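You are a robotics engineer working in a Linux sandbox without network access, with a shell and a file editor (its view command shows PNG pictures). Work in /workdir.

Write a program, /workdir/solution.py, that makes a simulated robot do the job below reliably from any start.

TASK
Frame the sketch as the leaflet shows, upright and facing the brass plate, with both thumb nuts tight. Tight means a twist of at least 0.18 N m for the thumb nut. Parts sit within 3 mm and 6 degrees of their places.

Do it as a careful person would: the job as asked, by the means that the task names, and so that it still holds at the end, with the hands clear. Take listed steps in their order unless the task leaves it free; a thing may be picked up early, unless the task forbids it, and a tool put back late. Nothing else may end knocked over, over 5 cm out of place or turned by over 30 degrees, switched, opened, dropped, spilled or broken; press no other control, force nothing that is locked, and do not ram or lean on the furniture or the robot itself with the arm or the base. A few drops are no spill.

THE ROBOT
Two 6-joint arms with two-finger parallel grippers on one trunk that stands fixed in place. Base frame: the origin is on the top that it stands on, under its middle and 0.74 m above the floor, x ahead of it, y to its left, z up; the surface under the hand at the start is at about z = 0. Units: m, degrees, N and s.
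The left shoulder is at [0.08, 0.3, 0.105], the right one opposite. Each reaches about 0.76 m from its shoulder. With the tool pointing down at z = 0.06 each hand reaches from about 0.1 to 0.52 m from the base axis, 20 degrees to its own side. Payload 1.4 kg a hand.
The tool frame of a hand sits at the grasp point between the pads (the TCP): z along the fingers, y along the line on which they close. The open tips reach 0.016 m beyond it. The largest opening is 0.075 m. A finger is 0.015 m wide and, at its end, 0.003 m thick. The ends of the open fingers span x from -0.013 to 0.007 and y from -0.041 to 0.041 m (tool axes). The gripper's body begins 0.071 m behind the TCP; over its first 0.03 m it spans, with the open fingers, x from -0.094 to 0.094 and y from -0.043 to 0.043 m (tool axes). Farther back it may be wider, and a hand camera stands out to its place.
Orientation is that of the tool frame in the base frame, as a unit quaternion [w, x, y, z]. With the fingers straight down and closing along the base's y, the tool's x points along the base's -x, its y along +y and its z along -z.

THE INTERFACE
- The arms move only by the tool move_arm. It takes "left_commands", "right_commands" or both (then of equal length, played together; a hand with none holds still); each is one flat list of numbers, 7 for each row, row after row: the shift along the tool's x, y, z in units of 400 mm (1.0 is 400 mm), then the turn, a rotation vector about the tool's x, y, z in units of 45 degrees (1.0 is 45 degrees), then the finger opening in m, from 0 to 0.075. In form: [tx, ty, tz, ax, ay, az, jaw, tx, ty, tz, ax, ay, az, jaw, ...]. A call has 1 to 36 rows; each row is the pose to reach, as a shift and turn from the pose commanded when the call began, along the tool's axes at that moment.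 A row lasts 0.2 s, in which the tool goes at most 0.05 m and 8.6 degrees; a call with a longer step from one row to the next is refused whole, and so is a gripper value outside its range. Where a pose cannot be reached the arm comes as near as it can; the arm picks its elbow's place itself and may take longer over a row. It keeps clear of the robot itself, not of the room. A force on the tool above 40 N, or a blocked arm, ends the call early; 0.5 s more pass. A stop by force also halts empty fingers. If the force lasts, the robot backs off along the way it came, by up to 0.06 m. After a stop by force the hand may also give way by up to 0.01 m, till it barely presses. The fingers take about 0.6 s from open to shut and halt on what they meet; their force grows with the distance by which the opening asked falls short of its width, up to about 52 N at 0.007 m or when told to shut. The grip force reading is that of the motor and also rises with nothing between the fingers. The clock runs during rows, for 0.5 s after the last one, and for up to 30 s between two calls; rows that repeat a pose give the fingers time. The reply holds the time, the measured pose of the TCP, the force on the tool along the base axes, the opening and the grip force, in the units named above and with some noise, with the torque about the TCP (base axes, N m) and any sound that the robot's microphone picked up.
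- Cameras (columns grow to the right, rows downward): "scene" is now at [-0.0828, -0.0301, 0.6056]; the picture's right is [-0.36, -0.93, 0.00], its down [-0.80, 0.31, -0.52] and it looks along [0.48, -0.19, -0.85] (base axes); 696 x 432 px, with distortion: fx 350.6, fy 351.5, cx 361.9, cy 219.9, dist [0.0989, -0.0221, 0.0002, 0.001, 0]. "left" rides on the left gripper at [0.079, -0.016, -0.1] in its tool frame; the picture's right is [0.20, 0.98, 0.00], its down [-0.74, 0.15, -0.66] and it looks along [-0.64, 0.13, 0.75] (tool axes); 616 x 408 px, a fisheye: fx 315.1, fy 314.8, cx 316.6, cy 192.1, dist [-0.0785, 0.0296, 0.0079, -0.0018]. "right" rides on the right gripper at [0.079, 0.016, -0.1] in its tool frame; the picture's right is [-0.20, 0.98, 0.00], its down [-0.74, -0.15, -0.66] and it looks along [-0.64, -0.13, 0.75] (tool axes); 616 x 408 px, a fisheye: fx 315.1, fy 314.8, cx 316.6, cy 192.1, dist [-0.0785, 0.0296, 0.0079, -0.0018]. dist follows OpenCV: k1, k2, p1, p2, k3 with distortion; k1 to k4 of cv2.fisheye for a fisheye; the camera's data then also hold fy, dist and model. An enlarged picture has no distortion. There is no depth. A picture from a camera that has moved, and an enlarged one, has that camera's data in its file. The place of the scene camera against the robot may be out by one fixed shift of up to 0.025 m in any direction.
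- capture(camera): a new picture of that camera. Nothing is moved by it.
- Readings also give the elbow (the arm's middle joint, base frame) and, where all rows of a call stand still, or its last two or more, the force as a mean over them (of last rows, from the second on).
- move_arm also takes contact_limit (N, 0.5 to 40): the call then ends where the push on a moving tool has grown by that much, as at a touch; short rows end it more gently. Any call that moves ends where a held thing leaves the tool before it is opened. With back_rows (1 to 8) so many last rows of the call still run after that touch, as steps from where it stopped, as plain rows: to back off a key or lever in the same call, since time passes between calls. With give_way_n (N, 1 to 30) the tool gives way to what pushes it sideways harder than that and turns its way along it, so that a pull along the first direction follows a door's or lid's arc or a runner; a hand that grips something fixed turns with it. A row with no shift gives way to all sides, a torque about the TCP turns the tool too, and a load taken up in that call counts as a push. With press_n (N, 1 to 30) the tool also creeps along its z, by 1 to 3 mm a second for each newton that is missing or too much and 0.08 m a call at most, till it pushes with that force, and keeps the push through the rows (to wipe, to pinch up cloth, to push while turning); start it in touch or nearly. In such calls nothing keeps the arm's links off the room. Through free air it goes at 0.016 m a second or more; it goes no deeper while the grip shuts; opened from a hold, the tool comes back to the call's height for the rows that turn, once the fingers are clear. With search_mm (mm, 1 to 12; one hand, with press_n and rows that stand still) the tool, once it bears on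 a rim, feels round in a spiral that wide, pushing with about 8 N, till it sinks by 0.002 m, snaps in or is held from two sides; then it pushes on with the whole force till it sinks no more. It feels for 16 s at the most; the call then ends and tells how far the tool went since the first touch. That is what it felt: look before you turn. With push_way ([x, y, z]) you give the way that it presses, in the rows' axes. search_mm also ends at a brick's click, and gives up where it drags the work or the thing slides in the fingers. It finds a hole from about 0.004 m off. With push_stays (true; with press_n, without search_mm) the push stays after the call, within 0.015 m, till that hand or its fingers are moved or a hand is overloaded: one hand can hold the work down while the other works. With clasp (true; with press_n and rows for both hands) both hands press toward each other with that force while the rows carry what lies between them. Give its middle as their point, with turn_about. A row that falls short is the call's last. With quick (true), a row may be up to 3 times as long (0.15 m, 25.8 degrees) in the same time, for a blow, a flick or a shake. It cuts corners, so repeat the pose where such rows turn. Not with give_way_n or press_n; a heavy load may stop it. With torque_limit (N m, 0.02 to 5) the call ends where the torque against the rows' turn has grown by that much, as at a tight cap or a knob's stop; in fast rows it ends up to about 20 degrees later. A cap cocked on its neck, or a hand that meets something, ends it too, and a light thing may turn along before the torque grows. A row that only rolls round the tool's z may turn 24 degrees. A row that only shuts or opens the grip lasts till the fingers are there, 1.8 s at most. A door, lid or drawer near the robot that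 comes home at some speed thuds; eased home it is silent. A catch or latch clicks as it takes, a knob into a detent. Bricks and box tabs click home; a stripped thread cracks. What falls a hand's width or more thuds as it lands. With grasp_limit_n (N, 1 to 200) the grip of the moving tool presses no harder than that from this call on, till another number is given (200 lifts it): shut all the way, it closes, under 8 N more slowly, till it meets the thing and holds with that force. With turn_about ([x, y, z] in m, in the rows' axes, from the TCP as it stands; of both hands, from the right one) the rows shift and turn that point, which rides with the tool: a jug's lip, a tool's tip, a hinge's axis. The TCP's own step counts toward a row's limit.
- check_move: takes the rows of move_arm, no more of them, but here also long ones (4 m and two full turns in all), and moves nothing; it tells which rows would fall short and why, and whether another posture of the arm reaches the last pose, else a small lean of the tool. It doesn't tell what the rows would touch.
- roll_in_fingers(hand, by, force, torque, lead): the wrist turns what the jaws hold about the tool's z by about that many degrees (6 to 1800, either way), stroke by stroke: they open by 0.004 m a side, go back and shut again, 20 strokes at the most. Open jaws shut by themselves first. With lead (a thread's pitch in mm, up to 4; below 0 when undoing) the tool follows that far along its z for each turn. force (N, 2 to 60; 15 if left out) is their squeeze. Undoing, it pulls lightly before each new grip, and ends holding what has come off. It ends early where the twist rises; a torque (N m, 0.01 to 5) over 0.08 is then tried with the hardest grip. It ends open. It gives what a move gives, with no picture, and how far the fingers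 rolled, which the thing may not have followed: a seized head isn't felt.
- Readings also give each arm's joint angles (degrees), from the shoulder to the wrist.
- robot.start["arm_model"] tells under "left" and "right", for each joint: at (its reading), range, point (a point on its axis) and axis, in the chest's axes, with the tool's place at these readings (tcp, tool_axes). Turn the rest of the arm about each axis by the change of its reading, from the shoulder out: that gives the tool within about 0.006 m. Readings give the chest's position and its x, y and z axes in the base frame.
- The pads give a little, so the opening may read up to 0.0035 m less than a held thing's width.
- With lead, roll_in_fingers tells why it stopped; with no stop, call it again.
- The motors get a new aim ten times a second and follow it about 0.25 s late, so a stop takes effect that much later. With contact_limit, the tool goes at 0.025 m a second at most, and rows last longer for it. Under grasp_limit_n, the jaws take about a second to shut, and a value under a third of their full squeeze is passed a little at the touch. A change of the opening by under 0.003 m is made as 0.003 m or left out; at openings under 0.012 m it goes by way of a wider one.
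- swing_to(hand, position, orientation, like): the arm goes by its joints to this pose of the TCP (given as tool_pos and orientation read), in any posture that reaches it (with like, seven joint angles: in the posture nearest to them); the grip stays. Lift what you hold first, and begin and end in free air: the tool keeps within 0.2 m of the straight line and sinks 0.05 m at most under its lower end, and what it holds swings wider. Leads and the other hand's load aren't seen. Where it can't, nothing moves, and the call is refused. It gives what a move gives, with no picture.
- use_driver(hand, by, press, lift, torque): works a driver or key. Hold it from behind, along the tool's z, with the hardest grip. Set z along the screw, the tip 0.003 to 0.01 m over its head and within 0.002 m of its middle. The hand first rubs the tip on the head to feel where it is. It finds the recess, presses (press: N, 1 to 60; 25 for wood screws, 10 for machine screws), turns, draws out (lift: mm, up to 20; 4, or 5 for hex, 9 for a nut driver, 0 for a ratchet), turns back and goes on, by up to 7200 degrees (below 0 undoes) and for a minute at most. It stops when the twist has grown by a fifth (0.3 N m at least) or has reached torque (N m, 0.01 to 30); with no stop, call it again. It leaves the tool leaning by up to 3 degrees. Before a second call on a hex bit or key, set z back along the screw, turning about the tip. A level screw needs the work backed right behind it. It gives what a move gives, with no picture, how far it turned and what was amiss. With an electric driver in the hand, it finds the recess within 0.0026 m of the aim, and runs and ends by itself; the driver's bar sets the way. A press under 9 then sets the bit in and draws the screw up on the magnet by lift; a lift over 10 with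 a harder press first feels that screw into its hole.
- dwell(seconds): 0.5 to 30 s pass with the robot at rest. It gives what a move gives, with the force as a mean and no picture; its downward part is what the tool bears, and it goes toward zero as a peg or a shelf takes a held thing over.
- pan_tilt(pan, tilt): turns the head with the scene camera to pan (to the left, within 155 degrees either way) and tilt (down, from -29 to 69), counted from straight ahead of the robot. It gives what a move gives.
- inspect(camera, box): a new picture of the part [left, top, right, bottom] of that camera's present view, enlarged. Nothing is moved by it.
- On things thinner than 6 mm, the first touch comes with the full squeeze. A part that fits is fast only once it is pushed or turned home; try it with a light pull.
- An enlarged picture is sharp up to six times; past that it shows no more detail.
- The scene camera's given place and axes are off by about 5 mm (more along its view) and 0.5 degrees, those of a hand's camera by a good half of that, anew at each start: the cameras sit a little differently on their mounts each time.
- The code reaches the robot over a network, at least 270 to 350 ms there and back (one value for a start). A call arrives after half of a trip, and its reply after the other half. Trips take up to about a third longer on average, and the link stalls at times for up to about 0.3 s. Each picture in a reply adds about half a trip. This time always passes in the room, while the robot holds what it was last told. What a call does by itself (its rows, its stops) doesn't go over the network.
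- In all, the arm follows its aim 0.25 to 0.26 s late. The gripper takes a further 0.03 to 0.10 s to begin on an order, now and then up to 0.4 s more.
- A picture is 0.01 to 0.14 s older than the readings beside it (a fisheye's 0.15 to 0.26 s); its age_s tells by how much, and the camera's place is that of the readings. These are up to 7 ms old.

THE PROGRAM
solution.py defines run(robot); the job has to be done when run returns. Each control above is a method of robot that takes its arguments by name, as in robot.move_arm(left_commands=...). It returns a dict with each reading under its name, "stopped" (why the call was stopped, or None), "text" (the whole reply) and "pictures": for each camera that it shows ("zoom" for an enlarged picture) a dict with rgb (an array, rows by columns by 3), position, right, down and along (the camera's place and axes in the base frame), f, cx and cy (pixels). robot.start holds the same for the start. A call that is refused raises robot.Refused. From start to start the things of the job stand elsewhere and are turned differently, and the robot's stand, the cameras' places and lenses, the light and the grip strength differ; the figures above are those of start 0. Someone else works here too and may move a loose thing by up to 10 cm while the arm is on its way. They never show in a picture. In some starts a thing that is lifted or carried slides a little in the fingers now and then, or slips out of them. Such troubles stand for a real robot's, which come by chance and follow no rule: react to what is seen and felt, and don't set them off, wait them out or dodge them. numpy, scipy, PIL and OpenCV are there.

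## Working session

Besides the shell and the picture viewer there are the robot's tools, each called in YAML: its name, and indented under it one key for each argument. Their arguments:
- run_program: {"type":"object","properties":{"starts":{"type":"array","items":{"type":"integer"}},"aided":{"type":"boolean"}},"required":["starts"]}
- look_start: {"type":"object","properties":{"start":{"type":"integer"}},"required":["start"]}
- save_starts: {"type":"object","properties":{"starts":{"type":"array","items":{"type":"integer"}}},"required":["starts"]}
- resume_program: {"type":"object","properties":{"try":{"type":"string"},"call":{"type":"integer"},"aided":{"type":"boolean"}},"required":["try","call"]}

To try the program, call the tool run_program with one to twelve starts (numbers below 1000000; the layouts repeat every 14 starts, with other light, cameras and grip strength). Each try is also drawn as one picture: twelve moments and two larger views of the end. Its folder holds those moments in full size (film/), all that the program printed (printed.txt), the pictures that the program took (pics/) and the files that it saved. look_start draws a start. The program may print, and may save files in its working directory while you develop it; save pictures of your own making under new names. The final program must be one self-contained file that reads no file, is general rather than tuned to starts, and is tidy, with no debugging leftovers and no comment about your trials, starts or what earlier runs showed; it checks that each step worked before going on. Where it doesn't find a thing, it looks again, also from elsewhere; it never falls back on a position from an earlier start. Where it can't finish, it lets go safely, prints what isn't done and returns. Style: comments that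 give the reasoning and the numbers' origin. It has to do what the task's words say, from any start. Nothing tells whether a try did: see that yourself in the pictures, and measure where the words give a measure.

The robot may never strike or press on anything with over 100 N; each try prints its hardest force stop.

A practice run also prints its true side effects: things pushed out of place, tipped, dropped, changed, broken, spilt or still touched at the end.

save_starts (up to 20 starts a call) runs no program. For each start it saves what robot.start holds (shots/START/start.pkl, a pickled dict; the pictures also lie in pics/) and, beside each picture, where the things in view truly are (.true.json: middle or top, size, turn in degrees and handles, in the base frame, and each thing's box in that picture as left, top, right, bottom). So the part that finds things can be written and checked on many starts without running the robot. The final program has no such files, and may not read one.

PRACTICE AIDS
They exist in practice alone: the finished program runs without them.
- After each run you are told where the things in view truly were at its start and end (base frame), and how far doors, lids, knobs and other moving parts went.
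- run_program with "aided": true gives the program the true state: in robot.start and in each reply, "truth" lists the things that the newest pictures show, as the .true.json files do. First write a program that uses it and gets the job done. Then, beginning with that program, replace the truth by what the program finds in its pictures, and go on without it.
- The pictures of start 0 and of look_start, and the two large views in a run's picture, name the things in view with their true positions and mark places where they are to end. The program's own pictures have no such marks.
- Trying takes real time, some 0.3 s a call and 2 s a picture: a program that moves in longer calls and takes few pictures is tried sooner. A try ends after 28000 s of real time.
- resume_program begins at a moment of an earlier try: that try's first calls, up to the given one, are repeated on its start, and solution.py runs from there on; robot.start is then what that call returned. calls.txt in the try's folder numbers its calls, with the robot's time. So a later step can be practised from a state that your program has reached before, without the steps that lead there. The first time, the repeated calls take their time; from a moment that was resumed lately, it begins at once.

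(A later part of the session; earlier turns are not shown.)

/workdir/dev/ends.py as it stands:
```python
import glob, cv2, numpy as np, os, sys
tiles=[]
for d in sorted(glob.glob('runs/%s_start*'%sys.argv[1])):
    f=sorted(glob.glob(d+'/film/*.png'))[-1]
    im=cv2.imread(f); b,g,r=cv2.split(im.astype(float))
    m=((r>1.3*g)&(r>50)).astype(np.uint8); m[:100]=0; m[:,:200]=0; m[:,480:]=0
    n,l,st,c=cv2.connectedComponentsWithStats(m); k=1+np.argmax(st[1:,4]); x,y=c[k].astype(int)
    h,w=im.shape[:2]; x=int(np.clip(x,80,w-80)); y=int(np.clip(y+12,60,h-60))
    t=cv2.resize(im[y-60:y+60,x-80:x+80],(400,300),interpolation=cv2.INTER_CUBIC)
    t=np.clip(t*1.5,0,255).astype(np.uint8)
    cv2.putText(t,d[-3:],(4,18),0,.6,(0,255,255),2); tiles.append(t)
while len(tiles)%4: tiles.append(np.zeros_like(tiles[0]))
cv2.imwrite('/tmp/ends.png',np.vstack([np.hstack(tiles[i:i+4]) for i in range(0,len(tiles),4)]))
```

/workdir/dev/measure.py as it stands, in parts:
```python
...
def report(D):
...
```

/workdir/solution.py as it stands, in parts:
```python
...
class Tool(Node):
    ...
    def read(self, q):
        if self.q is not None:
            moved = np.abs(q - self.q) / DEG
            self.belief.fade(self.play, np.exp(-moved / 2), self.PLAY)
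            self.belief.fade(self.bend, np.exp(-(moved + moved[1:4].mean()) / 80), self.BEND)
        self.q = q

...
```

run_program:
  starts: [420,421,422,423,424,425,426,427,428,429,430]

```text
start 420: the program ran to its end; ended at 1708 s after 875 calls; force stops 0; side effects: none; picture: runs/083_start420/film.png
truly, at the start (base frame, m): frame base middle [0.248, -0.14, 0.073], turned -89.0 degrees; frame side middle [0.163, -0.452, 0.051], turned -73.0 degrees; frame side middle [0.151, -0.144, 0.018], turned 126.0 degrees; ball and cone sketch middle [0.419, -0.072, 0.053], turned -84.0 degrees; window mount middle [0.379, -0.076, 0.053], turned -84.0 degrees; acrylic pane middle [0.34, -0.08, 0.053], turned -84.0 degrees; top rail middle [0.186, 0.103, 0.007], turned -9.0 degrees; thumb nut middle [0.113, -0.113, 0.009], turned -145.0 degrees; thumb nut middle [0.361, -0.305, 0.009], turned 15.0 degrees; manikin chest middle [0.351, 0.31, 0.05], turned -90.0 degrees; manikin forearm middle [0.281, 0.277, 0.052], turned -90.0 degrees; manikin forearm middle [0.281, 0.347, 0.052], turned -90.0 degrees; manikin thigh middle [0.351, 0.425, 0.05], turned -90.0 degrees; peg board middle [0.283, 0.35, 0.021], turned -90.0 degrees; manikin shin middle [0.288, 0.425, 0.05], turned -90.0 degrees; manikin upper arm middle [0.213, 0.313, 0.033], turned -90.0 degrees
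truly, at the end (base frame, m): frame base middle [0.209, -0.078, 0.073], turned -102.0 degrees; frame side middle [0.224, -0.004, 0.067], turned 78.0 degrees; frame side middle [0.193, -0.153, 0.067], turned -102.0 degrees; ball and cone sketch middle [0.22, -0.081, 0.068], turned -102.0 degrees; window mount middle [0.208, -0.078, 0.068], turned -102.0 degrees; acrylic pane middle [0.198, -0.076, 0.068], turned -102.0 degrees; top rail middle [0.209, -0.078, 0.125], turned 78.0 degrees; thumb nut middle [0.193, -0.156, 0.141], turned 132.0 degrees; thumb nut middle [0.225, -0.001, 0.141], turned -18.0 degrees; manikin chest middle [0.351, 0.31, 0.05], turned -90.0 degrees; manikin forearm middle [0.281, 0.277, 0.052], turned -90.0 degrees; manikin forearm middle [0.281, 0.347, 0.052], turned -90.0 degrees; manikin thigh middle [0.351, 0.425, 0.05], turned -90.0 degrees; peg board middle [0.283, 0.35, 0.021], turned -90.0 degrees; manikin shin middle [0.288, 0.425, 0.05], turned -90.0 degrees; manikin upper arm middle [0.213, 0.313, 0.033], turned -90.0 degrees
the thumb nut isn't where it was; trying again

start 421: the program ran to its end; ended at 1558 s after 751 calls; force stops 0; side effects: none; picture: runs/083_start421/film.png
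truly, at the start (base frame, m): frame base middle [0.252, -0.126, 0.073], turned -91.0 degrees; frame side middle [0.225, -0.462, 0.051], turned -70.0 degrees; frame side middle [0.159, -0.19, 0.051], turned 119.0 degrees; ball and cone sketch middle [0.41, -0.13, 0.053], turned -90.0 degrees; window mount middle [0.37, -0.13, 0.053], turned -90.0 degrees; acrylic pane middle [0.33, -0.13, 0.053], turned -90.0 degrees; top rail middle [0.246, 0.094, 0.007], turned 103.0 degrees; thumb nut middle [0.428, -0.281, 0.009], turned -163.0 degrees; thumb nut middle [0.285, -0.401, 0.009], turned -113.0 degrees; manikin chest middle [0.351, 0.31, 0.05], turned -90.0 degrees; manikin forearm middle [0.281, 0.277, 0.052], turned -90.0 degrees; manikin forearm middle [0.281, 0.347, 0.052], turned -90.0 degrees; sheet rack middle [0.368, -0.13, 0.012], turned -90.0 degrees; manikin thigh middle [0.351, 0.425, 0.05], turned -90.0 degrees; peg board middle [0.283, 0.35, 0.021], turned -90.0 degrees; manikin shin middle [0.288, 0.425, 0.05], turned -90.0 degrees
truly, at the end (base frame, m): frame base middle [0.251, -0.125, 0.073], turned -91.0 degrees; frame side middle [0.253, -0.049, 0.067], turned 90.0 degrees; frame side middle [0.249, -0.201, 0.067], turned -93.0 degrees; ball and cone sketch middle [0.262, -0.126, 0.068], turned -92.0 degrees; window mount middle [0.251, -0.125, 0.068], turned -92.0 degrees; acrylic pane middle [0.24, -0.125, 0.068], turned -92.0 degrees; top rail middle [0.25, -0.126, 0.125], turned 88.0 degrees; thumb nut middle [0.249, -0.204, 0.141], turned -123.0 degrees; thumb nut middle [0.253, -0.046, 0.141], turned -47.0 degrees; manikin chest middle [0.351, 0.31, 0.05], turned -90.0 degrees; manikin forearm middle [0.281, 0.277, 0.052], turned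 -90.0 degrees; manikin forearm middle [0.281, 0.347, 0.052], turned -90.0 degrees; manikin thigh middle [0.351, 0.425, 0.05], turned -90.0 degrees; peg board middle [0.283, 0.35, 0.021], turned -90.0 degrees; manikin shin middle [0.288, 0.425, 0.05], turned -90.0 degrees; manikin upper arm middle [0.213, 0.313, 0.033], turned -90.0 degrees

start 422: the program ran to its end; ended at 1693 s after 817 calls; force stops 0; side effects: none; picture: runs/083_start422/film.png
truly, at the start (base frame, m): frame base middle [0.167, -0.143, 0.073], turned 97.0 degrees; frame side middle [0.201, -0.331, 0.051], turned 18.0 degrees; frame side middle [0.37, -0.305, 0.051], turned -101.0 degrees; ball and cone sketch middle [0.412, -0.08, 0.053], turned -99.0 degrees; window mount middle [0.372, -0.074, 0.053], turned -99.0 degrees; acrylic pane middle [0.333, -0.068, 0.053], turned -99.0 degrees; top rail middle [0.291, 0.148, 0.007], turned -23.0 degrees; thumb nut middle [0.332, -0.226, 0.009], turned 137.0 degrees; thumb nut middle [0.19, 0.019, 0.009], turned 31.0 degrees; manikin chest middle [0.351, 0.41, 0.05], turned -90.0 degrees; manikin forearm middle [0.281, 0.377, 0.052], turned -90.0 degrees; manikin forearm middle [0.281, 0.447, 0.052], turned -90.0 degrees; peg board middle [0.283, 0.45, 0.021], turned -90.0 degrees; manikin upper arm middle [0.213, 0.413, 0.033], turned -90.0 degrees; manikin thigh middle [0.351, 0.525, 0.05], turned -90.0 degrees; sheet rack middle [0.37, -0.074, 0.012], turned -99.0 degrees
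truly, at the end (base frame, m): frame base middle [0.167, -0.063, 0.073], turned -138.0 degrees; frame side middle [0.111, -0.114, 0.067], turned -138.0 degrees; frame side middle [0.224, -0.012, 0.067], turned 42.0 degrees; ball and cone sketch middle [0.174, -0.072, 0.068], turned -138.0 degrees; window mount middle [0.167, -0.063, 0.068], turned -138.0 degrees; acrylic pane middle [0.16, -0.055, 0.068], turned -138.0 degrees; top rail middle [0.167, -0.062, 0.125], turned 42.0 degrees; thumb nut middle [0.226, -0.01, 0.141], turned 130.0 degrees; thumb nut middle [0.109, -0.116, 0.141], turned -6.0 degrees; manikin shin middle [0.288, 0.525, 0.05], turned -90.0 degrees; manikin forearm middle [0.281, 0.447, 0.052], turned -90.0 degrees; manikin upper arm middle [0.213, 0.413, 0.033], turned -90.0 degrees; manikin forearm middle [0.281, 0.377, 0.052], turned -90.0 degrees; manikin thigh middle [0.351, 0.525, 0.05], turned -90.0 degrees; peg board middle [0.283, 0.45, 0.021], turned -90.0 degrees; manikin chest middle [0.351, 0.41, 0.05], turned -90.0 degrees
the thumb nut isn't where it was; trying again

start 423: the program ran to its end; ended at 1745 s after 799 calls; force stops 0; side effects: none; picture: runs/083_start423/film.png
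truly, at the start (base frame, m): frame base middle [0.219, -0.157, 0.073], turned -75.0 degrees; frame side middle [0.429, -0.372, 0.051], turned 50.0 degrees; frame side middle [0.234, -0.317, 0.051], turned 170.0 degrees; ball and cone sketch middle [0.427, -0.152, 0.053], turned -67.0 degrees; window mount middle [0.39, -0.168, 0.053], turned -67.0 degrees; acrylic pane middle [0.354, -0.183, 0.053], turned -67.0 degrees; top rail middle [0.264, 0.085, 0.007], turned -29.0 degrees; thumb nut middle [0.289, -0.428, 0.009], turned -125.0 degrees; thumb nut middle [0.333, -0.363, 0.009], turned -154.0 degrees; manikin chest middle [0.351, 0.31, 0.05], turned -90.0 degrees; manikin forearm middle [0.281, 0.277, 0.052], turned -90.0 degrees; manikin forearm middle [0.281, 0.347, 0.052], turned -90.0 degrees; manikin thigh middle [0.351, 0.425, 0.05], turned -90.0 degrees; peg board middle [0.283, 0.35, 0.021], turned -90.0 degrees; manikin shin middle [0.288, 0.425, 0.05], turned -90.0 degrees; sheet rack middle [0.388, -0.169, 0.012], turned -67.0 degrees
truly, at the end (base frame, m): frame base middle [0.152, -0.022, 0.073], turned -120.0 degrees; frame side middle [0.19, 0.044, 0.067], turned 60.0 degrees; frame side middle [0.114, -0.088, 0.067], turned -120.0 degrees; ball and cone sketch middle [0.162, -0.028, 0.068], turned -120.0 degrees; window mount middle [0.152, -0.022, 0.068], turned -120.0 degrees; acrylic pane middle [0.142, -0.016, 0.068], turned -120.0 degrees; top rail middle [0.152, -0.021, 0.125], turned 60.0 degrees; thumb nut middle [0.191, 0.046, 0.141], turned -77.0 degrees; thumb nut middle [0.113, -0.091, 0.141], turned -123.0 degrees; manikin chest middle [0.351, 0.31, 0.05], turned -90.0 degrees; manikin forearm middle [0.281, 0.277, 0.052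], turned -90.0 degrees; manikin forearm middle [0.281, 0.347, 0.052], turned -90.0 degrees; manikin thigh middle [0.351, 0.425, 0.05], turned -90.0 degrees; peg board middle [0.283, 0.35, 0.021], turned -90.0 degrees; manikin shin middle [0.288, 0.425, 0.05], turned -90.0 degrees; manikin upper arm middle [0.213, 0.313, 0.033], turned -90.0 degrees
the side isn't where it was; trying again

start 424: the program ran to its end; ended at 2010 s after 986 calls; force stops 0; side effects: none; picture: runs/083_start424/film.png
truly, at the start (base frame, m): frame base middle [0.195, -0.215, 0.073], turned -91.0 degrees; frame side middle [0.004, -0.403, 0.051], turned -155.0 degrees; frame side middle [0.42, -0.218, 0.051], turned -141.0 degrees; ball and cone sketch middle [0.368, -0.342, 0.053], turned -89.0 degrees; window mount middle [0.328, -0.343, 0.053], turned -89.0 degrees; acrylic pane middle [0.288, -0.343, 0.053], turned -89.0 degrees; top rail middle [0.319, -0.024, 0.007], turned -65.0 degrees; thumb nut middle [0.282, -0.489, 0.009], turned 106.0 degrees; manikin thigh middle [0.351, 0.325, 0.05], turned -90.0 degrees; manikin chest middle [0.351, 0.21, 0.05], turned -90.0 degrees; manikin shin middle [0.288, 0.325, 0.05], turned -90.0 degrees; sheet rack middle [0.325, -0.343, 0.012], turned -89.0 degrees; manikin forearm middle [0.281, 0.247, 0.052], turned -90.0 degrees; peg board middle [0.283, 0.25, 0.021], turned -90.0 degrees; manikin forearm middle [0.281, 0.177, 0.052], turned -90.0 degrees; framing leaflet middle [0.589, -0.28, 0.133], turned -90.0 degrees
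truly, at the end (base frame, m): frame base middle [0.164, -0.033, 0.073], turned -91.0 degrees; frame side middle [0.163, -0.109, 0.067], turned -90.0 degrees; frame side middle [0.166, 0.044, 0.067], turned 89.0 degrees; ball and cone sketch middle [0.176, -0.033, 0.068], turned -91.0 degrees; window mount middle [0.165, -0.034, 0.068], turned -91.0 degrees; acrylic pane middle [0.153, -0.033, 0.068], turned -91.0 degrees; top rail middle [0.165, -0.033, 0.125], turned -91.0 degrees; thumb nut middle [0.165, 0.046, 0.141], turned -166.0 degrees; thumb nut middle [0.164, -0.112, 0.141], turned -20.0 degrees; manikin thigh middle [0.351, 0.325, 0.05], turned -90.0 degrees; manikin chest middle [0.351, 0.21, 0.05], turned -90.0 degrees; manikin shin middle [0.288, 0.325, 0.05], turned -90.0 degrees; manikin forearm middle [0.281, 0.247, 0.052], turned -90.0 degrees; peg board middle [0.283, 0.25, 0.021], turned -90.0 degrees; manikin forearm middle [0.281, 0.177, 0.052], turned -90.0 degrees; manikin upper arm middle [0.213, 0.213, 0.033], turned -90.0 degrees
stopped in row 11 (right hand): the held thing left the tool; the commanded pose is now the measured one; trying again
stopped in row 9 (right hand): the held thing left the tool; the commanded pose is now the measured one; trying again

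start 425: the program ran to its end; ended at 1804 s after 807 calls; force stops 0; side effects: none; picture: runs/083_start425/film.png
truly, at the start (base frame, m): frame base middle [0.241, -0.283, 0.073], turned 177.0 degrees; frame side middle [0.33, -0.489, 0.051], turned 134.0 degrees; frame side middle [0.216, -0.111, 0.051], turned 35.0 degrees; ball and cone sketch middle [0.383, -0.116, 0.053], turned -81.0 degrees; window mount middle [0.343, -0.122, 0.053], turned -81.0 degrees; acrylic pane middle [0.304, -0.129, 0.053], turned -81.0 degrees; top rail middle [0.26, 0.055, 0.007], turned 3.0 degrees; thumb nut middle [0.421, -0.37, 0.009], turned 178.0 degrees; manikin chest middle [0.351, 0.31, 0.05], turned -90.0 degrees; manikin forearm middle [0.281, 0.277, 0.052], turned -90.0 degrees; manikin forearm middle [0.281, 0.347, 0.052], turned -90.0 degrees; manikin thigh middle [0.351, 0.425, 0.05], turned -90.0 degrees; peg board middle [0.283, 0.35, 0.021], turned -90.0 degrees; manikin shin middle [0.288, 0.425, 0.05], turned -90.0 degrees; manikin upper arm middle [0.213, 0.313, 0.033], turned -90.0 degrees; sheet rack middle [0.341, -0.122, 0.012], turned -81.0 degrees
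truly, at the end (base frame, m): frame base middle [0.172, -0.058, 0.073], turned -139.0 degrees; frame side middle [0.229, -0.009, 0.067], turned 41.0 degrees; frame side middle [0.114, -0.108, 0.067], turned -140.0 degrees; ball and cone sketch middle [0.178, -0.067, 0.068], turned -139.0 degrees; window mount middle [0.171, -0.059, 0.068], turned -139.0 degrees; acrylic pane middle [0.165, -0.05, 0.068], turned -139.0 degrees; top rail middle [0.172, -0.058, 0.125], turned 41.0 degrees; thumb nut middle [0.112, -0.11, 0.141], turned -134.0 degrees; thumb nut middle [0.232, -0.007, 0.141], turned -179.0 degrees; manikin chest middle [0.351, 0.31, 0.05], turned -90.0 degrees; manikin forearm middle [0.281, 0.277, 0.052], turned -90.0 degrees; manikin forearm middle [0.281, 0.347, 0.052], turned -90.0 degrees; manikin thigh middle [0.351, 0.425, 0.05], turned -90.0 degrees; peg board middle [0.283, 0.35, 0.021], turned -90.0 degrees; manikin shin middle [0.288, 0.425, 0.05], turned -90.0 degrees; manikin upper arm middle [0.213, 0.313, 0.033], turned -90.0 degrees

start 426: the program ran to its end; ended at 1647 s after 775 calls; force stops 0; side effects: none; picture: runs/083_start426/film.png
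truly, at the start (base frame, m): frame base middle [0.202, -0.179, 0.073], turned -87.0 degrees; frame side middle [0.219, -0.386, 0.051], turned 120.0 degrees; frame side middle [0.282, -0.356, 0.051], turned -87.0 degrees; ball and cone sketch middle [0.37, -0.124, 0.053], turned -93.0 degrees; window mount middle [0.33, -0.122, 0.053], turned -93.0 degrees; acrylic pane middle [0.29, -0.12, 0.053], turned -93.0 degrees; top rail middle [0.231, 0.046, 0.007], turned -162.0 degrees; thumb nut middle [0.363, -0.361, 0.009], turned 43.0 degrees; thumb nut middle [0.096, -0.126, 0.009], turned -74.0 degrees; manikin chest middle [0.301, 0.26, 0.05], turned -90.0 degrees; manikin thigh middle [0.301, 0.375, 0.05], turned -90.0 degrees; framing leaflet middle [0.551, -0.222, 0.133], turned -97.0 degrees; manikin forearm middle [0.231, 0.297, 0.052], turned -90.0 degrees; manikin shin middle [0.238, 0.375, 0.05], turned -90.0 degrees; manikin forearm middle [0.231, 0.227, 0.052], turned -90.0 degrees; peg board middle [0.233, 0.3, 0.021], turned -90.0 degrees
truly, at the end (base frame, m): frame base middle [0.192, -0.046, 0.073], turned -97.0 degrees; frame side middle [0.183, -0.121, 0.067], turned -98.0 degrees; frame side middle [0.202, 0.029, 0.067], turned 83.0 degrees; ball and cone sketch middle [0.204, -0.048, 0.068], turned -97.0 degrees; window mount middle [0.193, -0.046, 0.068], turned -97.0 degrees; acrylic pane middle [0.182, -0.045, 0.068], turned -97.0 degrees; top rail middle [0.192, -0.045, 0.125], turned -97.0 degrees; thumb nut middle [0.203, 0.032, 0.141], turned 91.0 degrees; thumb nut middle [0.182, -0.124, 0.141], turned -153.0 degrees; manikin chest middle [0.301, 0.26, 0.05], turned -90.0 degrees; manikin thigh middle [0.301, 0.375, 0.05], turned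 -90.0 degrees; manikin forearm middle [0.231, 0.297, 0.052], turned -90.0 degrees; manikin shin middle [0.238, 0.375, 0.05], turned -90.0 degrees; manikin forearm middle [0.231, 0.227, 0.052], turned -90.0 degrees; peg board middle [0.233, 0.3, 0.021], turned -90.0 degrees; manikin leaflet middle [0.519, 0.49, 0.133], turned -90.0 degrees

start 427: the program ran to its end; ended at 1789 s after 923 calls; force stops 0; side effects: none; picture: runs/083_start427/film.png
truly, at the start (base frame, m): frame base middle [0.128, -0.119, 0.073], turned 2.0 degrees; frame side middle [0.241, -0.263, 0.051], turned 152.0 degrees; frame side middle [0.42, -0.328, 0.051], turned 4.0 degrees; ball and cone sketch middle [0.434, -0.106, 0.053], turned -108.0 degrees; window mount middle [0.396, -0.093, 0.053], turned -108.0 degrees; acrylic pane middle [0.358, -0.081, 0.053], turned -108.0 degrees; top rail middle [0.342, 0.107, 0.007], turned -41.0 degrees; thumb nut middle [0.27, -0.136, 0.009], turned -8.0 degrees; manikin chest middle [0.351, 0.31, 0.05], turned -90.0 degrees; manikin forearm middle [0.281, 0.277, 0.052], turned -90.0 degrees; manikin forearm middle [0.281, 0.347, 0.052], turned -90.0 degrees; manikin thigh middle [0.351, 0.425, 0.05], turned -90.0 degrees; peg board middle [0.283, 0.35, 0.021], turned -90.0 degrees; manikin shin middle [0.288, 0.425, 0.05], turned -90.0 degrees; manikin upper arm middle [0.213, 0.313, 0.033], turned -90.0 degrees; sheet rack middle [0.394, -0.093, 0.012], turned -108.0 degrees
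truly, at the end (base frame, m): frame base middle [0.145, -0.035, 0.073], turned -86.0 degrees; frame side middle [0.151, -0.111, 0.067], turned -87.0 degrees; frame side middle [0.14, 0.04, 0.067], turned 95.0 degrees; ball and cone sketch middle [0.156, -0.034, 0.068], turned -86.0 degrees; window mount middle [0.145, -0.035, 0.068], turned -86.0 degrees; acrylic pane middle [0.135, -0.036, 0.068], turned -86.0 degrees; top rail middle [0.145, -0.036, 0.125], turned -86.0 degrees; thumb nut middle [0.139, 0.043, 0.141], turned 15.0 degrees; thumb nut middle [0.151, -0.114, 0.141], turned 120.0 degrees; manikin chest middle [0.351, 0.31, 0.05], turned -90.0 degrees; manikin forearm middle [0.281, 0.277, 0.052], turned -90.0 degrees; manikin forearm middle [0.281, 0.347, 0.052], turned -90.0 degrees; manikin thigh middle [0.351, 0.425, 0.05], turned -90.0 degrees; peg board middle [0.283, 0.35, 0.021], turned -90.0 degrees; manikin shin middle [0.288, 0.425, 0.05], turned -90.0 degrees; manikin upper arm middle [0.213, 0.313, 0.033], turned -90.0 degrees
stopped in row 6 (right hand): the held thing left the tool; the commanded pose is now the measured one; trying again

start 428: the program ran to its end; ended at 1627 s after 786 calls; force stops 0; side effects: none; picture: runs/083_start428/film.png
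truly, at the start (base frame, m): frame base middle [0.174, -0.122, 0.073], turned -144.0 degrees; frame side middle [0.363, -0.299, 0.051], turned 34.0 degrees; frame side middle [0.424, -0.243, 0.051], turned 13.0 degrees; ball and cone sketch middle [0.411, -0.089, 0.053], turned -87.0 degrees; window mount middle [0.371, -0.091, 0.053], turned -87.0 degrees; acrylic pane middle [0.331, -0.094, 0.053], turned -87.0 degrees; top rail middle [0.264, 0.147, 0.007], turned -9.0 degrees; thumb nut middle [0.235, -0.301, 0.009], turned -58.0 degrees; thumb nut middle [0.292, -0.272, 0.009], turned 122.0 degrees; manikin chest middle [0.351, 0.41, 0.05], turned -90.0 degrees; manikin forearm middle [0.281, 0.377, 0.052], turned -90.0 degrees; manikin forearm middle [0.281, 0.447, 0.052], turned -90.0 degrees; framing leaflet middle [0.575, -0.176, 0.133], turned -87.0 degrees; peg board middle [0.283, 0.45, 0.021], turned -90.0 degrees; sheet rack middle [0.369, -0.092, 0.012], turned -87.0 degrees; manikin upper arm middle [0.213, 0.413, 0.033], turned -90.0 degrees
truly, at the end (base frame, m): frame base middle [0.178, -0.033, 0.073], turned -140.0 degrees; frame side middle [0.119, -0.081, 0.067], turned -140.0 degrees; frame side middle [0.237, 0.016, 0.067], turned 39.0 degrees; ball and cone sketch middle [0.184, -0.042, 0.068], turned -140.0 degrees; window mount middle [0.178, -0.032, 0.068], turned -140.0 degrees; acrylic pane middle [0.17, -0.025, 0.068], turned -140.0 degrees; top rail middle [0.177, -0.033, 0.125], turned 40.0 degrees; thumb nut middle [0.117, -0.083, 0.141], turned -15.0 degrees; thumb nut middle [0.239, 0.017, 0.141], turned 133.0 degrees; manikin chest middle [0.351, 0.41, 0.05], turned -90.0 degrees; manikin forearm middle [0.281, 0.377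, 0.052], turned -90.0 degrees; manikin forearm middle [0.281, 0.447, 0.052], turned -90.0 degrees; peg board middle [0.283, 0.45, 0.021], turned -90.0 degrees; manikin upper arm middle [0.213, 0.413, 0.033], turned -90.0 degrees; manikin thigh middle [0.351, 0.525, 0.05], turned -90.0 degrees; manikin shin middle [0.288, 0.525, 0.05], turned -90.0 degrees
the top rail isn't where it was; trying again

start 429: the program ran to its end; ended at 1954 s after 772 calls; force stops 0; side effects: none; picture: runs/083_start429/film.png
truly, at the start (base frame, m): frame base middle [0.098, -0.477, 0.073], turned -154.0 degrees; frame side middle [0.227, -0.316, 0.051], turned -16.0 degrees; frame side middle [0.405, -0.376, 0.051], turned 152.0 degrees; ball and cone sketch middle [0.431, -0.246, 0.053], turned -84.0 degrees; window mount middle [0.391, -0.25, 0.053], turned -84.0 degrees; acrylic pane middle [0.352, -0.254, 0.053], turned -84.0 degrees; top rail middle [0.263, -0.06, 0.007], turned 52.0 degrees; thumb nut middle [0.285, -0.249, 0.009], turned 156.0 degrees; thumb nut middle [0.284, -0.392, 0.009], turned 85.0 degrees; manikin thigh middle [0.351, 0.325, 0.05], turned -90.0 degrees; manikin chest middle [0.351, 0.21, 0.05], turned -90.0 degrees; sheet rack middle [0.389, -0.25, 0.012], turned -84.0 degrees; manikin shin middle [0.288, 0.325, 0.05], turned -90.0 degrees; manikin forearm middle [0.281, 0.247, 0.052], turned -90.0 degrees; peg board middle [0.283, 0.25, 0.021], turned -90.0 degrees; manikin forearm middle [0.281, 0.177, 0.052], turned -90.0 degrees
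truly, at the end (base frame, m): frame base middle [0.261, -0.113, 0.073], turned -111.0 degrees; frame side middle [0.233, -0.184, 0.067], turned -112.0 degrees; frame side middle [0.289, -0.042, 0.067], turned 70.0 degrees; ball and cone sketch middle [0.272, -0.117, 0.068], turned -111.0 degrees; window mount middle [0.262, -0.113, 0.068], turned -111.0 degrees; acrylic pane middle [0.252, -0.109, 0.068], turned -111.0 degrees; top rail middle [0.261, -0.113, 0.125], turned 68.0 degrees; thumb nut middle [0.233, -0.187, 0.141], turned -168.0 degrees; thumb nut middle [0.29, -0.04, 0.141], turned 132.0 degrees; manikin thigh middle [0.351, 0.325, 0.05], turned -90.0 degrees; manikin chest middle [0.351, 0.21, 0.05], turned -90.0 degrees; manikin shin middle [0.288, 0.325, 0.05], turned -90.0 degrees; manikin forearm middle [0.281, 0.247, 0.052], turned -90.0 degrees; peg board middle [0.283, 0.25, 0.021], turned -90.0 degrees; manikin forearm middle [0.281, 0.177, 0.052], turned -90.0 degrees; manikin upper arm middle [0.213, 0.213, 0.033], turned -90.0 degrees

start 430: the program ran to its end; ended at 1796 s after 723 calls; force stops 0; side effects: none; picture: runs/083_start430/film.png
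truly, at the start (base frame, m): frame base middle [0.159, -0.002, 0.073], turned -68.0 degrees; frame side middle [0.129, -0.394, 0.051], turned 55.0 degrees; frame side middle [0.179, -0.459, 0.051], turned -10.0 degrees; ball and cone sketch middle [0.403, -0.247, 0.053], turned -85.0 degrees; window mount middle [0.368, -0.25, 0.053], turned -85.0 degrees; acrylic pane middle [0.328, -0.253, 0.053], turned -85.0 degrees; top rail middle [0.292, -0.04, 0.007], turned -98.0 degrees; thumb nut middle [0.255, -0.284, 0.009], turned 93.0 degrees; thumb nut middle [0.278, -0.416, 0.009], turned 83.0 degrees; manikin chest middle [0.351, 0.26, 0.05], turned -90.0 degrees; manikin thigh middle [0.351, 0.375, 0.05], turned -90.0 degrees; sheet rack middle [0.366, -0.25, 0.012], turned -85.0 degrees; manikin forearm middle [0.281, 0.297, 0.052], turned -90.0 degrees; manikin forearm middle [0.281, 0.227, 0.052], turned -90.0 degrees; manikin shin middle [0.288, 0.375, 0.05], turned -90.0 degrees; peg board middle [0.283, 0.3, 0.021], turned -90.0 degrees
truly, at the end (base frame, m): frame base middle [0.139, -0.033, 0.073], turned -84.0 degrees; frame side middle [0.147, -0.108, 0.067], turned -85.0 degrees; frame side middle [0.132, 0.043, 0.067], turned 97.0 degrees; ball and cone sketch middle [0.15, -0.032, 0.068], turned -84.0 degrees; window mount middle [0.139, -0.033, 0.068], turned -84.0 degrees; acrylic pane middle [0.128, -0.034, 0.068], turned -84.0 degrees; top rail middle [0.139, -0.032, 0.125], turned -84.0 degrees; thumb nut middle [0.147, -0.111, 0.141], turned 171.0 degrees; thumb nut middle [0.131, 0.046, 0.141], turned 177.0 degrees; manikin chest middle [0.351, 0.26, 0.05], turned -90.0 degrees; manikin thigh middle [0.351, 0.375, 0.05], turned -90.0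 degrees; manikin forearm middle [0.281, 0.297, 0.052], turned -90.0 degrees; manikin shin middle [0.288, 0.375, 0.05], turned -90.0 degrees; manikin forearm middle [0.281, 0.227, 0.052], turned -90.0 degrees; peg board middle [0.283, 0.3, 0.021], turned -90.0 degrees; manikin upper arm middle [0.213, 0.263, 0.033], turned -90.0 degrees
```

```bash
cd /workdir && cat > dev/m083.py <<'E'
from measure import report
report({
420:[(.209,-.078,.073,-102),(.224,-.004,.067,78),(.193,-.153,.067,-102),(.22,-.081,.068,-102),(.208,-.078,.068,-102),(.198,-.076,.068,-102),(.209,-.078,.125,78),(.193,-.156,.141,0),(.225,-.001,.141,0)],
421:[(.251,-.125,.073,-91),(.253,-.049,.067,90),(.249,-.201,.067,-93),(.262,-.126,.068,-92),(.251,-.125,.068,-92),(.24,-.125,.068,-92),(.25,-.126,.125,88),(.249,-.204,.141,0),(.253,-.046,.141,0)],
422:[(.167,-.063,.073,-138),(.111,-.114,.067,-138),(.224,-.012,.067,42),(.174,-.072,.068,-138),(.167,-.063,.068,-138),(.16,-.055,.068,-138),(.167,-.062,.125,42),(.226,-.01,.141,0),(.109,-.116,.141,0)],
423:[(.152,-.022,.073,-120),(.19,.044,.067,60),(.114,-.088,.067,-120),(.162,-.028,.068,-120),(.152,-.022,.068,-120),(.142,-.016,.068,-120),(.152,-.021,.125,60),(.191,.046,.141,0),(.113,-.091,.141,0)],
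424:[(.164,-.033,.073,-91),(.163,-.109,.067,-90),(.166,.044,.067,89),(.176,-.033,.068,-91),(.165,-.034,.068,-91),(.153,-.033,.068,-91),(.165,-.033,.125,-91),(.165,.046,.141,0),(.164,-.112,.141,0)],
425:[(.172,-.058,.073,-139),(.229,-.009,.067,41),(.114,-.108,.067,-140),(.178,-.067,.068,-139),(.171,-.059,.068,-139),(.165,-.05,.068,-139),(.172,-.058,.125,41),(.112,-.11,.141,0),(.232,-.007,.141,0)],
426:[(.192,-.046,.073,-97),(.183,-.121,.067,-98),(.202,.029,.067,83),(.204,-.048,.068,-97),(.193,-.046,.068,-97),(.182,-.045,.068,-97),(.192,-.045,.125,-97),(.203,.032,.141,0),(.182,-.124,.141,0)],
427:[(.145,-.035,.073,-86),(.151,-.111,.067,-87),(.14,.04,.067,95),(.156,-.034,.068,-86),(.145,-.035,.068,-86),(.135,-.036,.068,-86),(.145,-.036,.125,-86),(.139,.043,.141,0),(.151,-.114,.141,0)],
428:[(.178,-.033,.073,-140),(.119,-.081,.067,-140),(.237,.016,.067,39),(.184,-.042,.068,-140),(.178,-.032,.068,-140),(.17,-.025,.068,-140),(.177,-.033,.125,40),(.117,-.083,.141,0),(.239,.017,.141,0)],
429:[(.261,-.113,.073,-111),(.233,-.184,.067,-112),(.289,-.042,.067,70),(.272,-.117,.068,-111),(.262,-.113,.068,-111),(.252,-.109,.068,-111),(.261,-.113,.125,68),(.233,-.187,.141,0),(.29,-.04,.141,0)],
430:[(.139,-.033,.073,-84),(.147,-.108,.067,-85),(.132,.043,.067,97),(.15,-.032,.068,-84),(.139,-.033,.068,-84),(.128,-.034,.068,-84),(.139,-.032,.125,-84),(.147,-.111,.141,0),(.131,.046,.141,0)],
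})
E
cd dev && python m083.py | cut -c1-32; cd .. && python dev/ends.py 083; for f in runs/08[23]_*/printed.txt; do grep -v "^truly\|^start" $f | cut -c1-70 | sed "s|^|${f:5:12} |"; done; cmp solution.py dev/solution_082.py && echo same
```

```text
420 worst mm 1.0 worst deg 0 [0.
421 worst mm 1.4 worst deg 2 [0.
422 worst mm 1.0 worst deg 0 [0.
423 worst mm 1.0 worst deg 0 [0.
424 worst mm 1.4 worst deg 1 [0.
425 worst mm 1.4 worst deg 1 [0.
426 worst mm 1.4 worst deg 1 [0.
427 worst mm 1.0 worst deg 1 [0.
428 worst mm 1.2 worst deg 1 [1.
429 worst mm 1.3 worst deg 1 [0.
430 worst mm 1.0 worst deg 1 [0.
082_start409 the side isn't where it was; trying again
082_start410 stopped in row 8 (right hand): the held thing left the tool; the comma
082_start410 the top rail isn't where it was; trying again
082_start418 stopped in row 6 (right hand): the held thing left the tool; the comma
082_start418 stopped in row 6 (right hand): the held thing left the tool; the comma
082_start419 the fingers didn't get down to the side; trying again
083_start420 the thumb nut isn't where it was; trying again
083_start422 the thumb nut isn't where it was; trying again
083_start423 the side isn't where it was; trying again
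083_start424 stopped in row 11 (right hand): the held thing left the tool; the comm
083_start424 stopped in row 9 (right hand): the held thing left the tool; the comma
083_start427 stopped in row 6 (right hand): the held thing left the tool; the comma
083_start428 the top rail isn't where it was; trying again
same
```

View /tmp/ends.png

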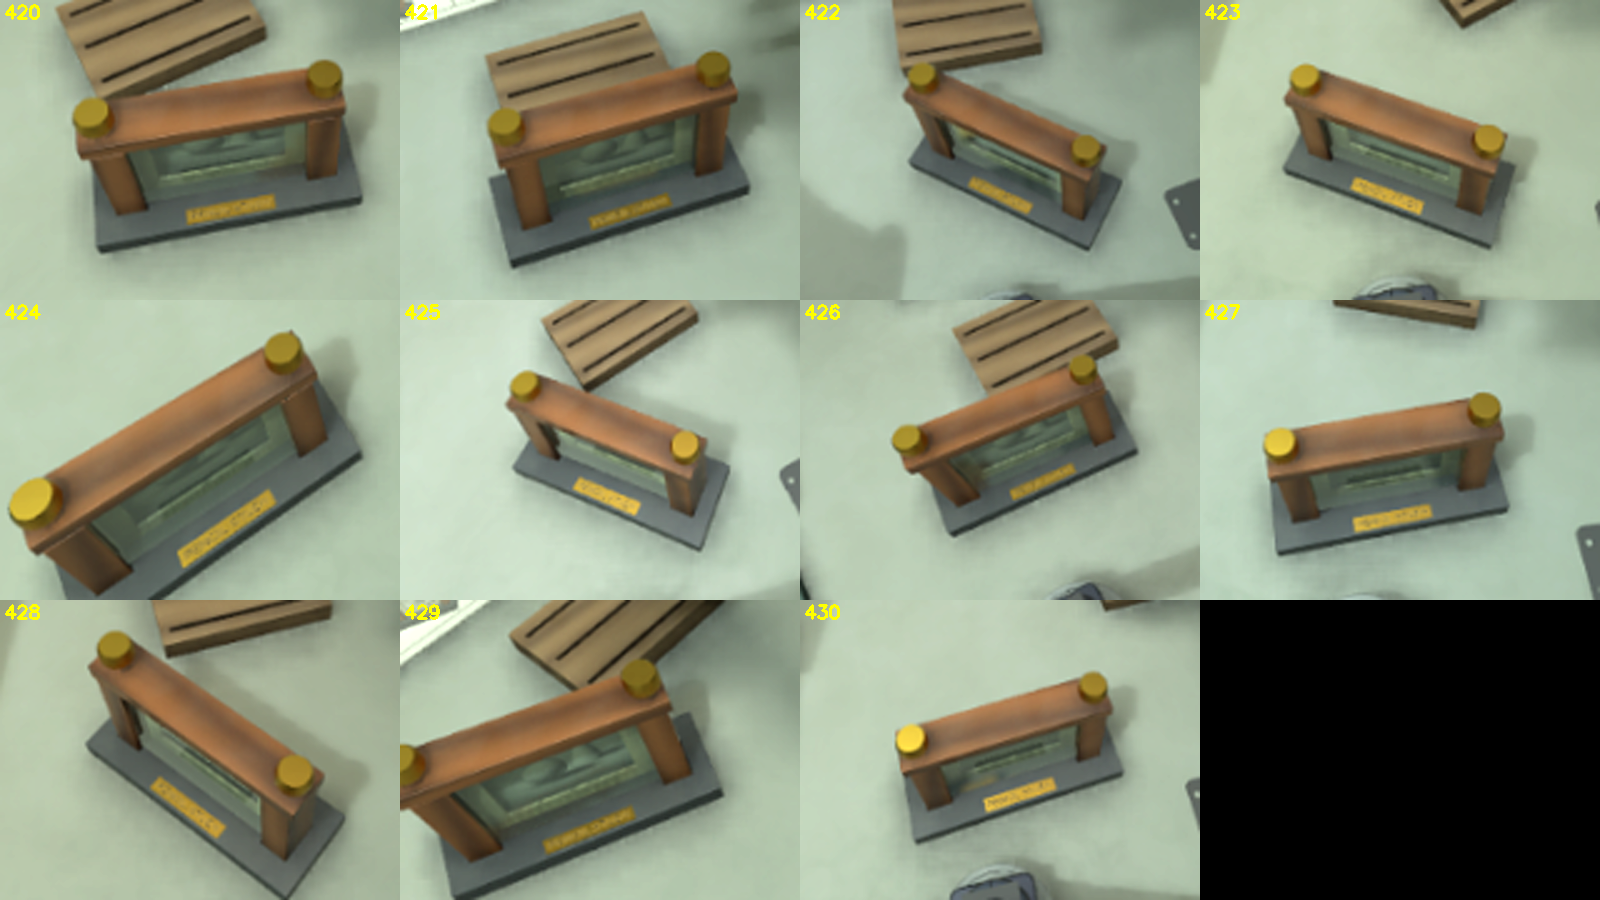

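```bash
cd /workdir && cmp solution.py dev/solution_082.py && echo "identical to tested build" && python3 -c "import ast;ast.parse(open('solution.py').read());print('parses')" && wc -l solution.py && (grep -nE "open\(|np\.load|pickle|imread|imwrite|truth" solution.py || echo "no file access / no truth use")
```

```text
identical to tested build
parses
2539 solution.py
no file access / no truth use
```

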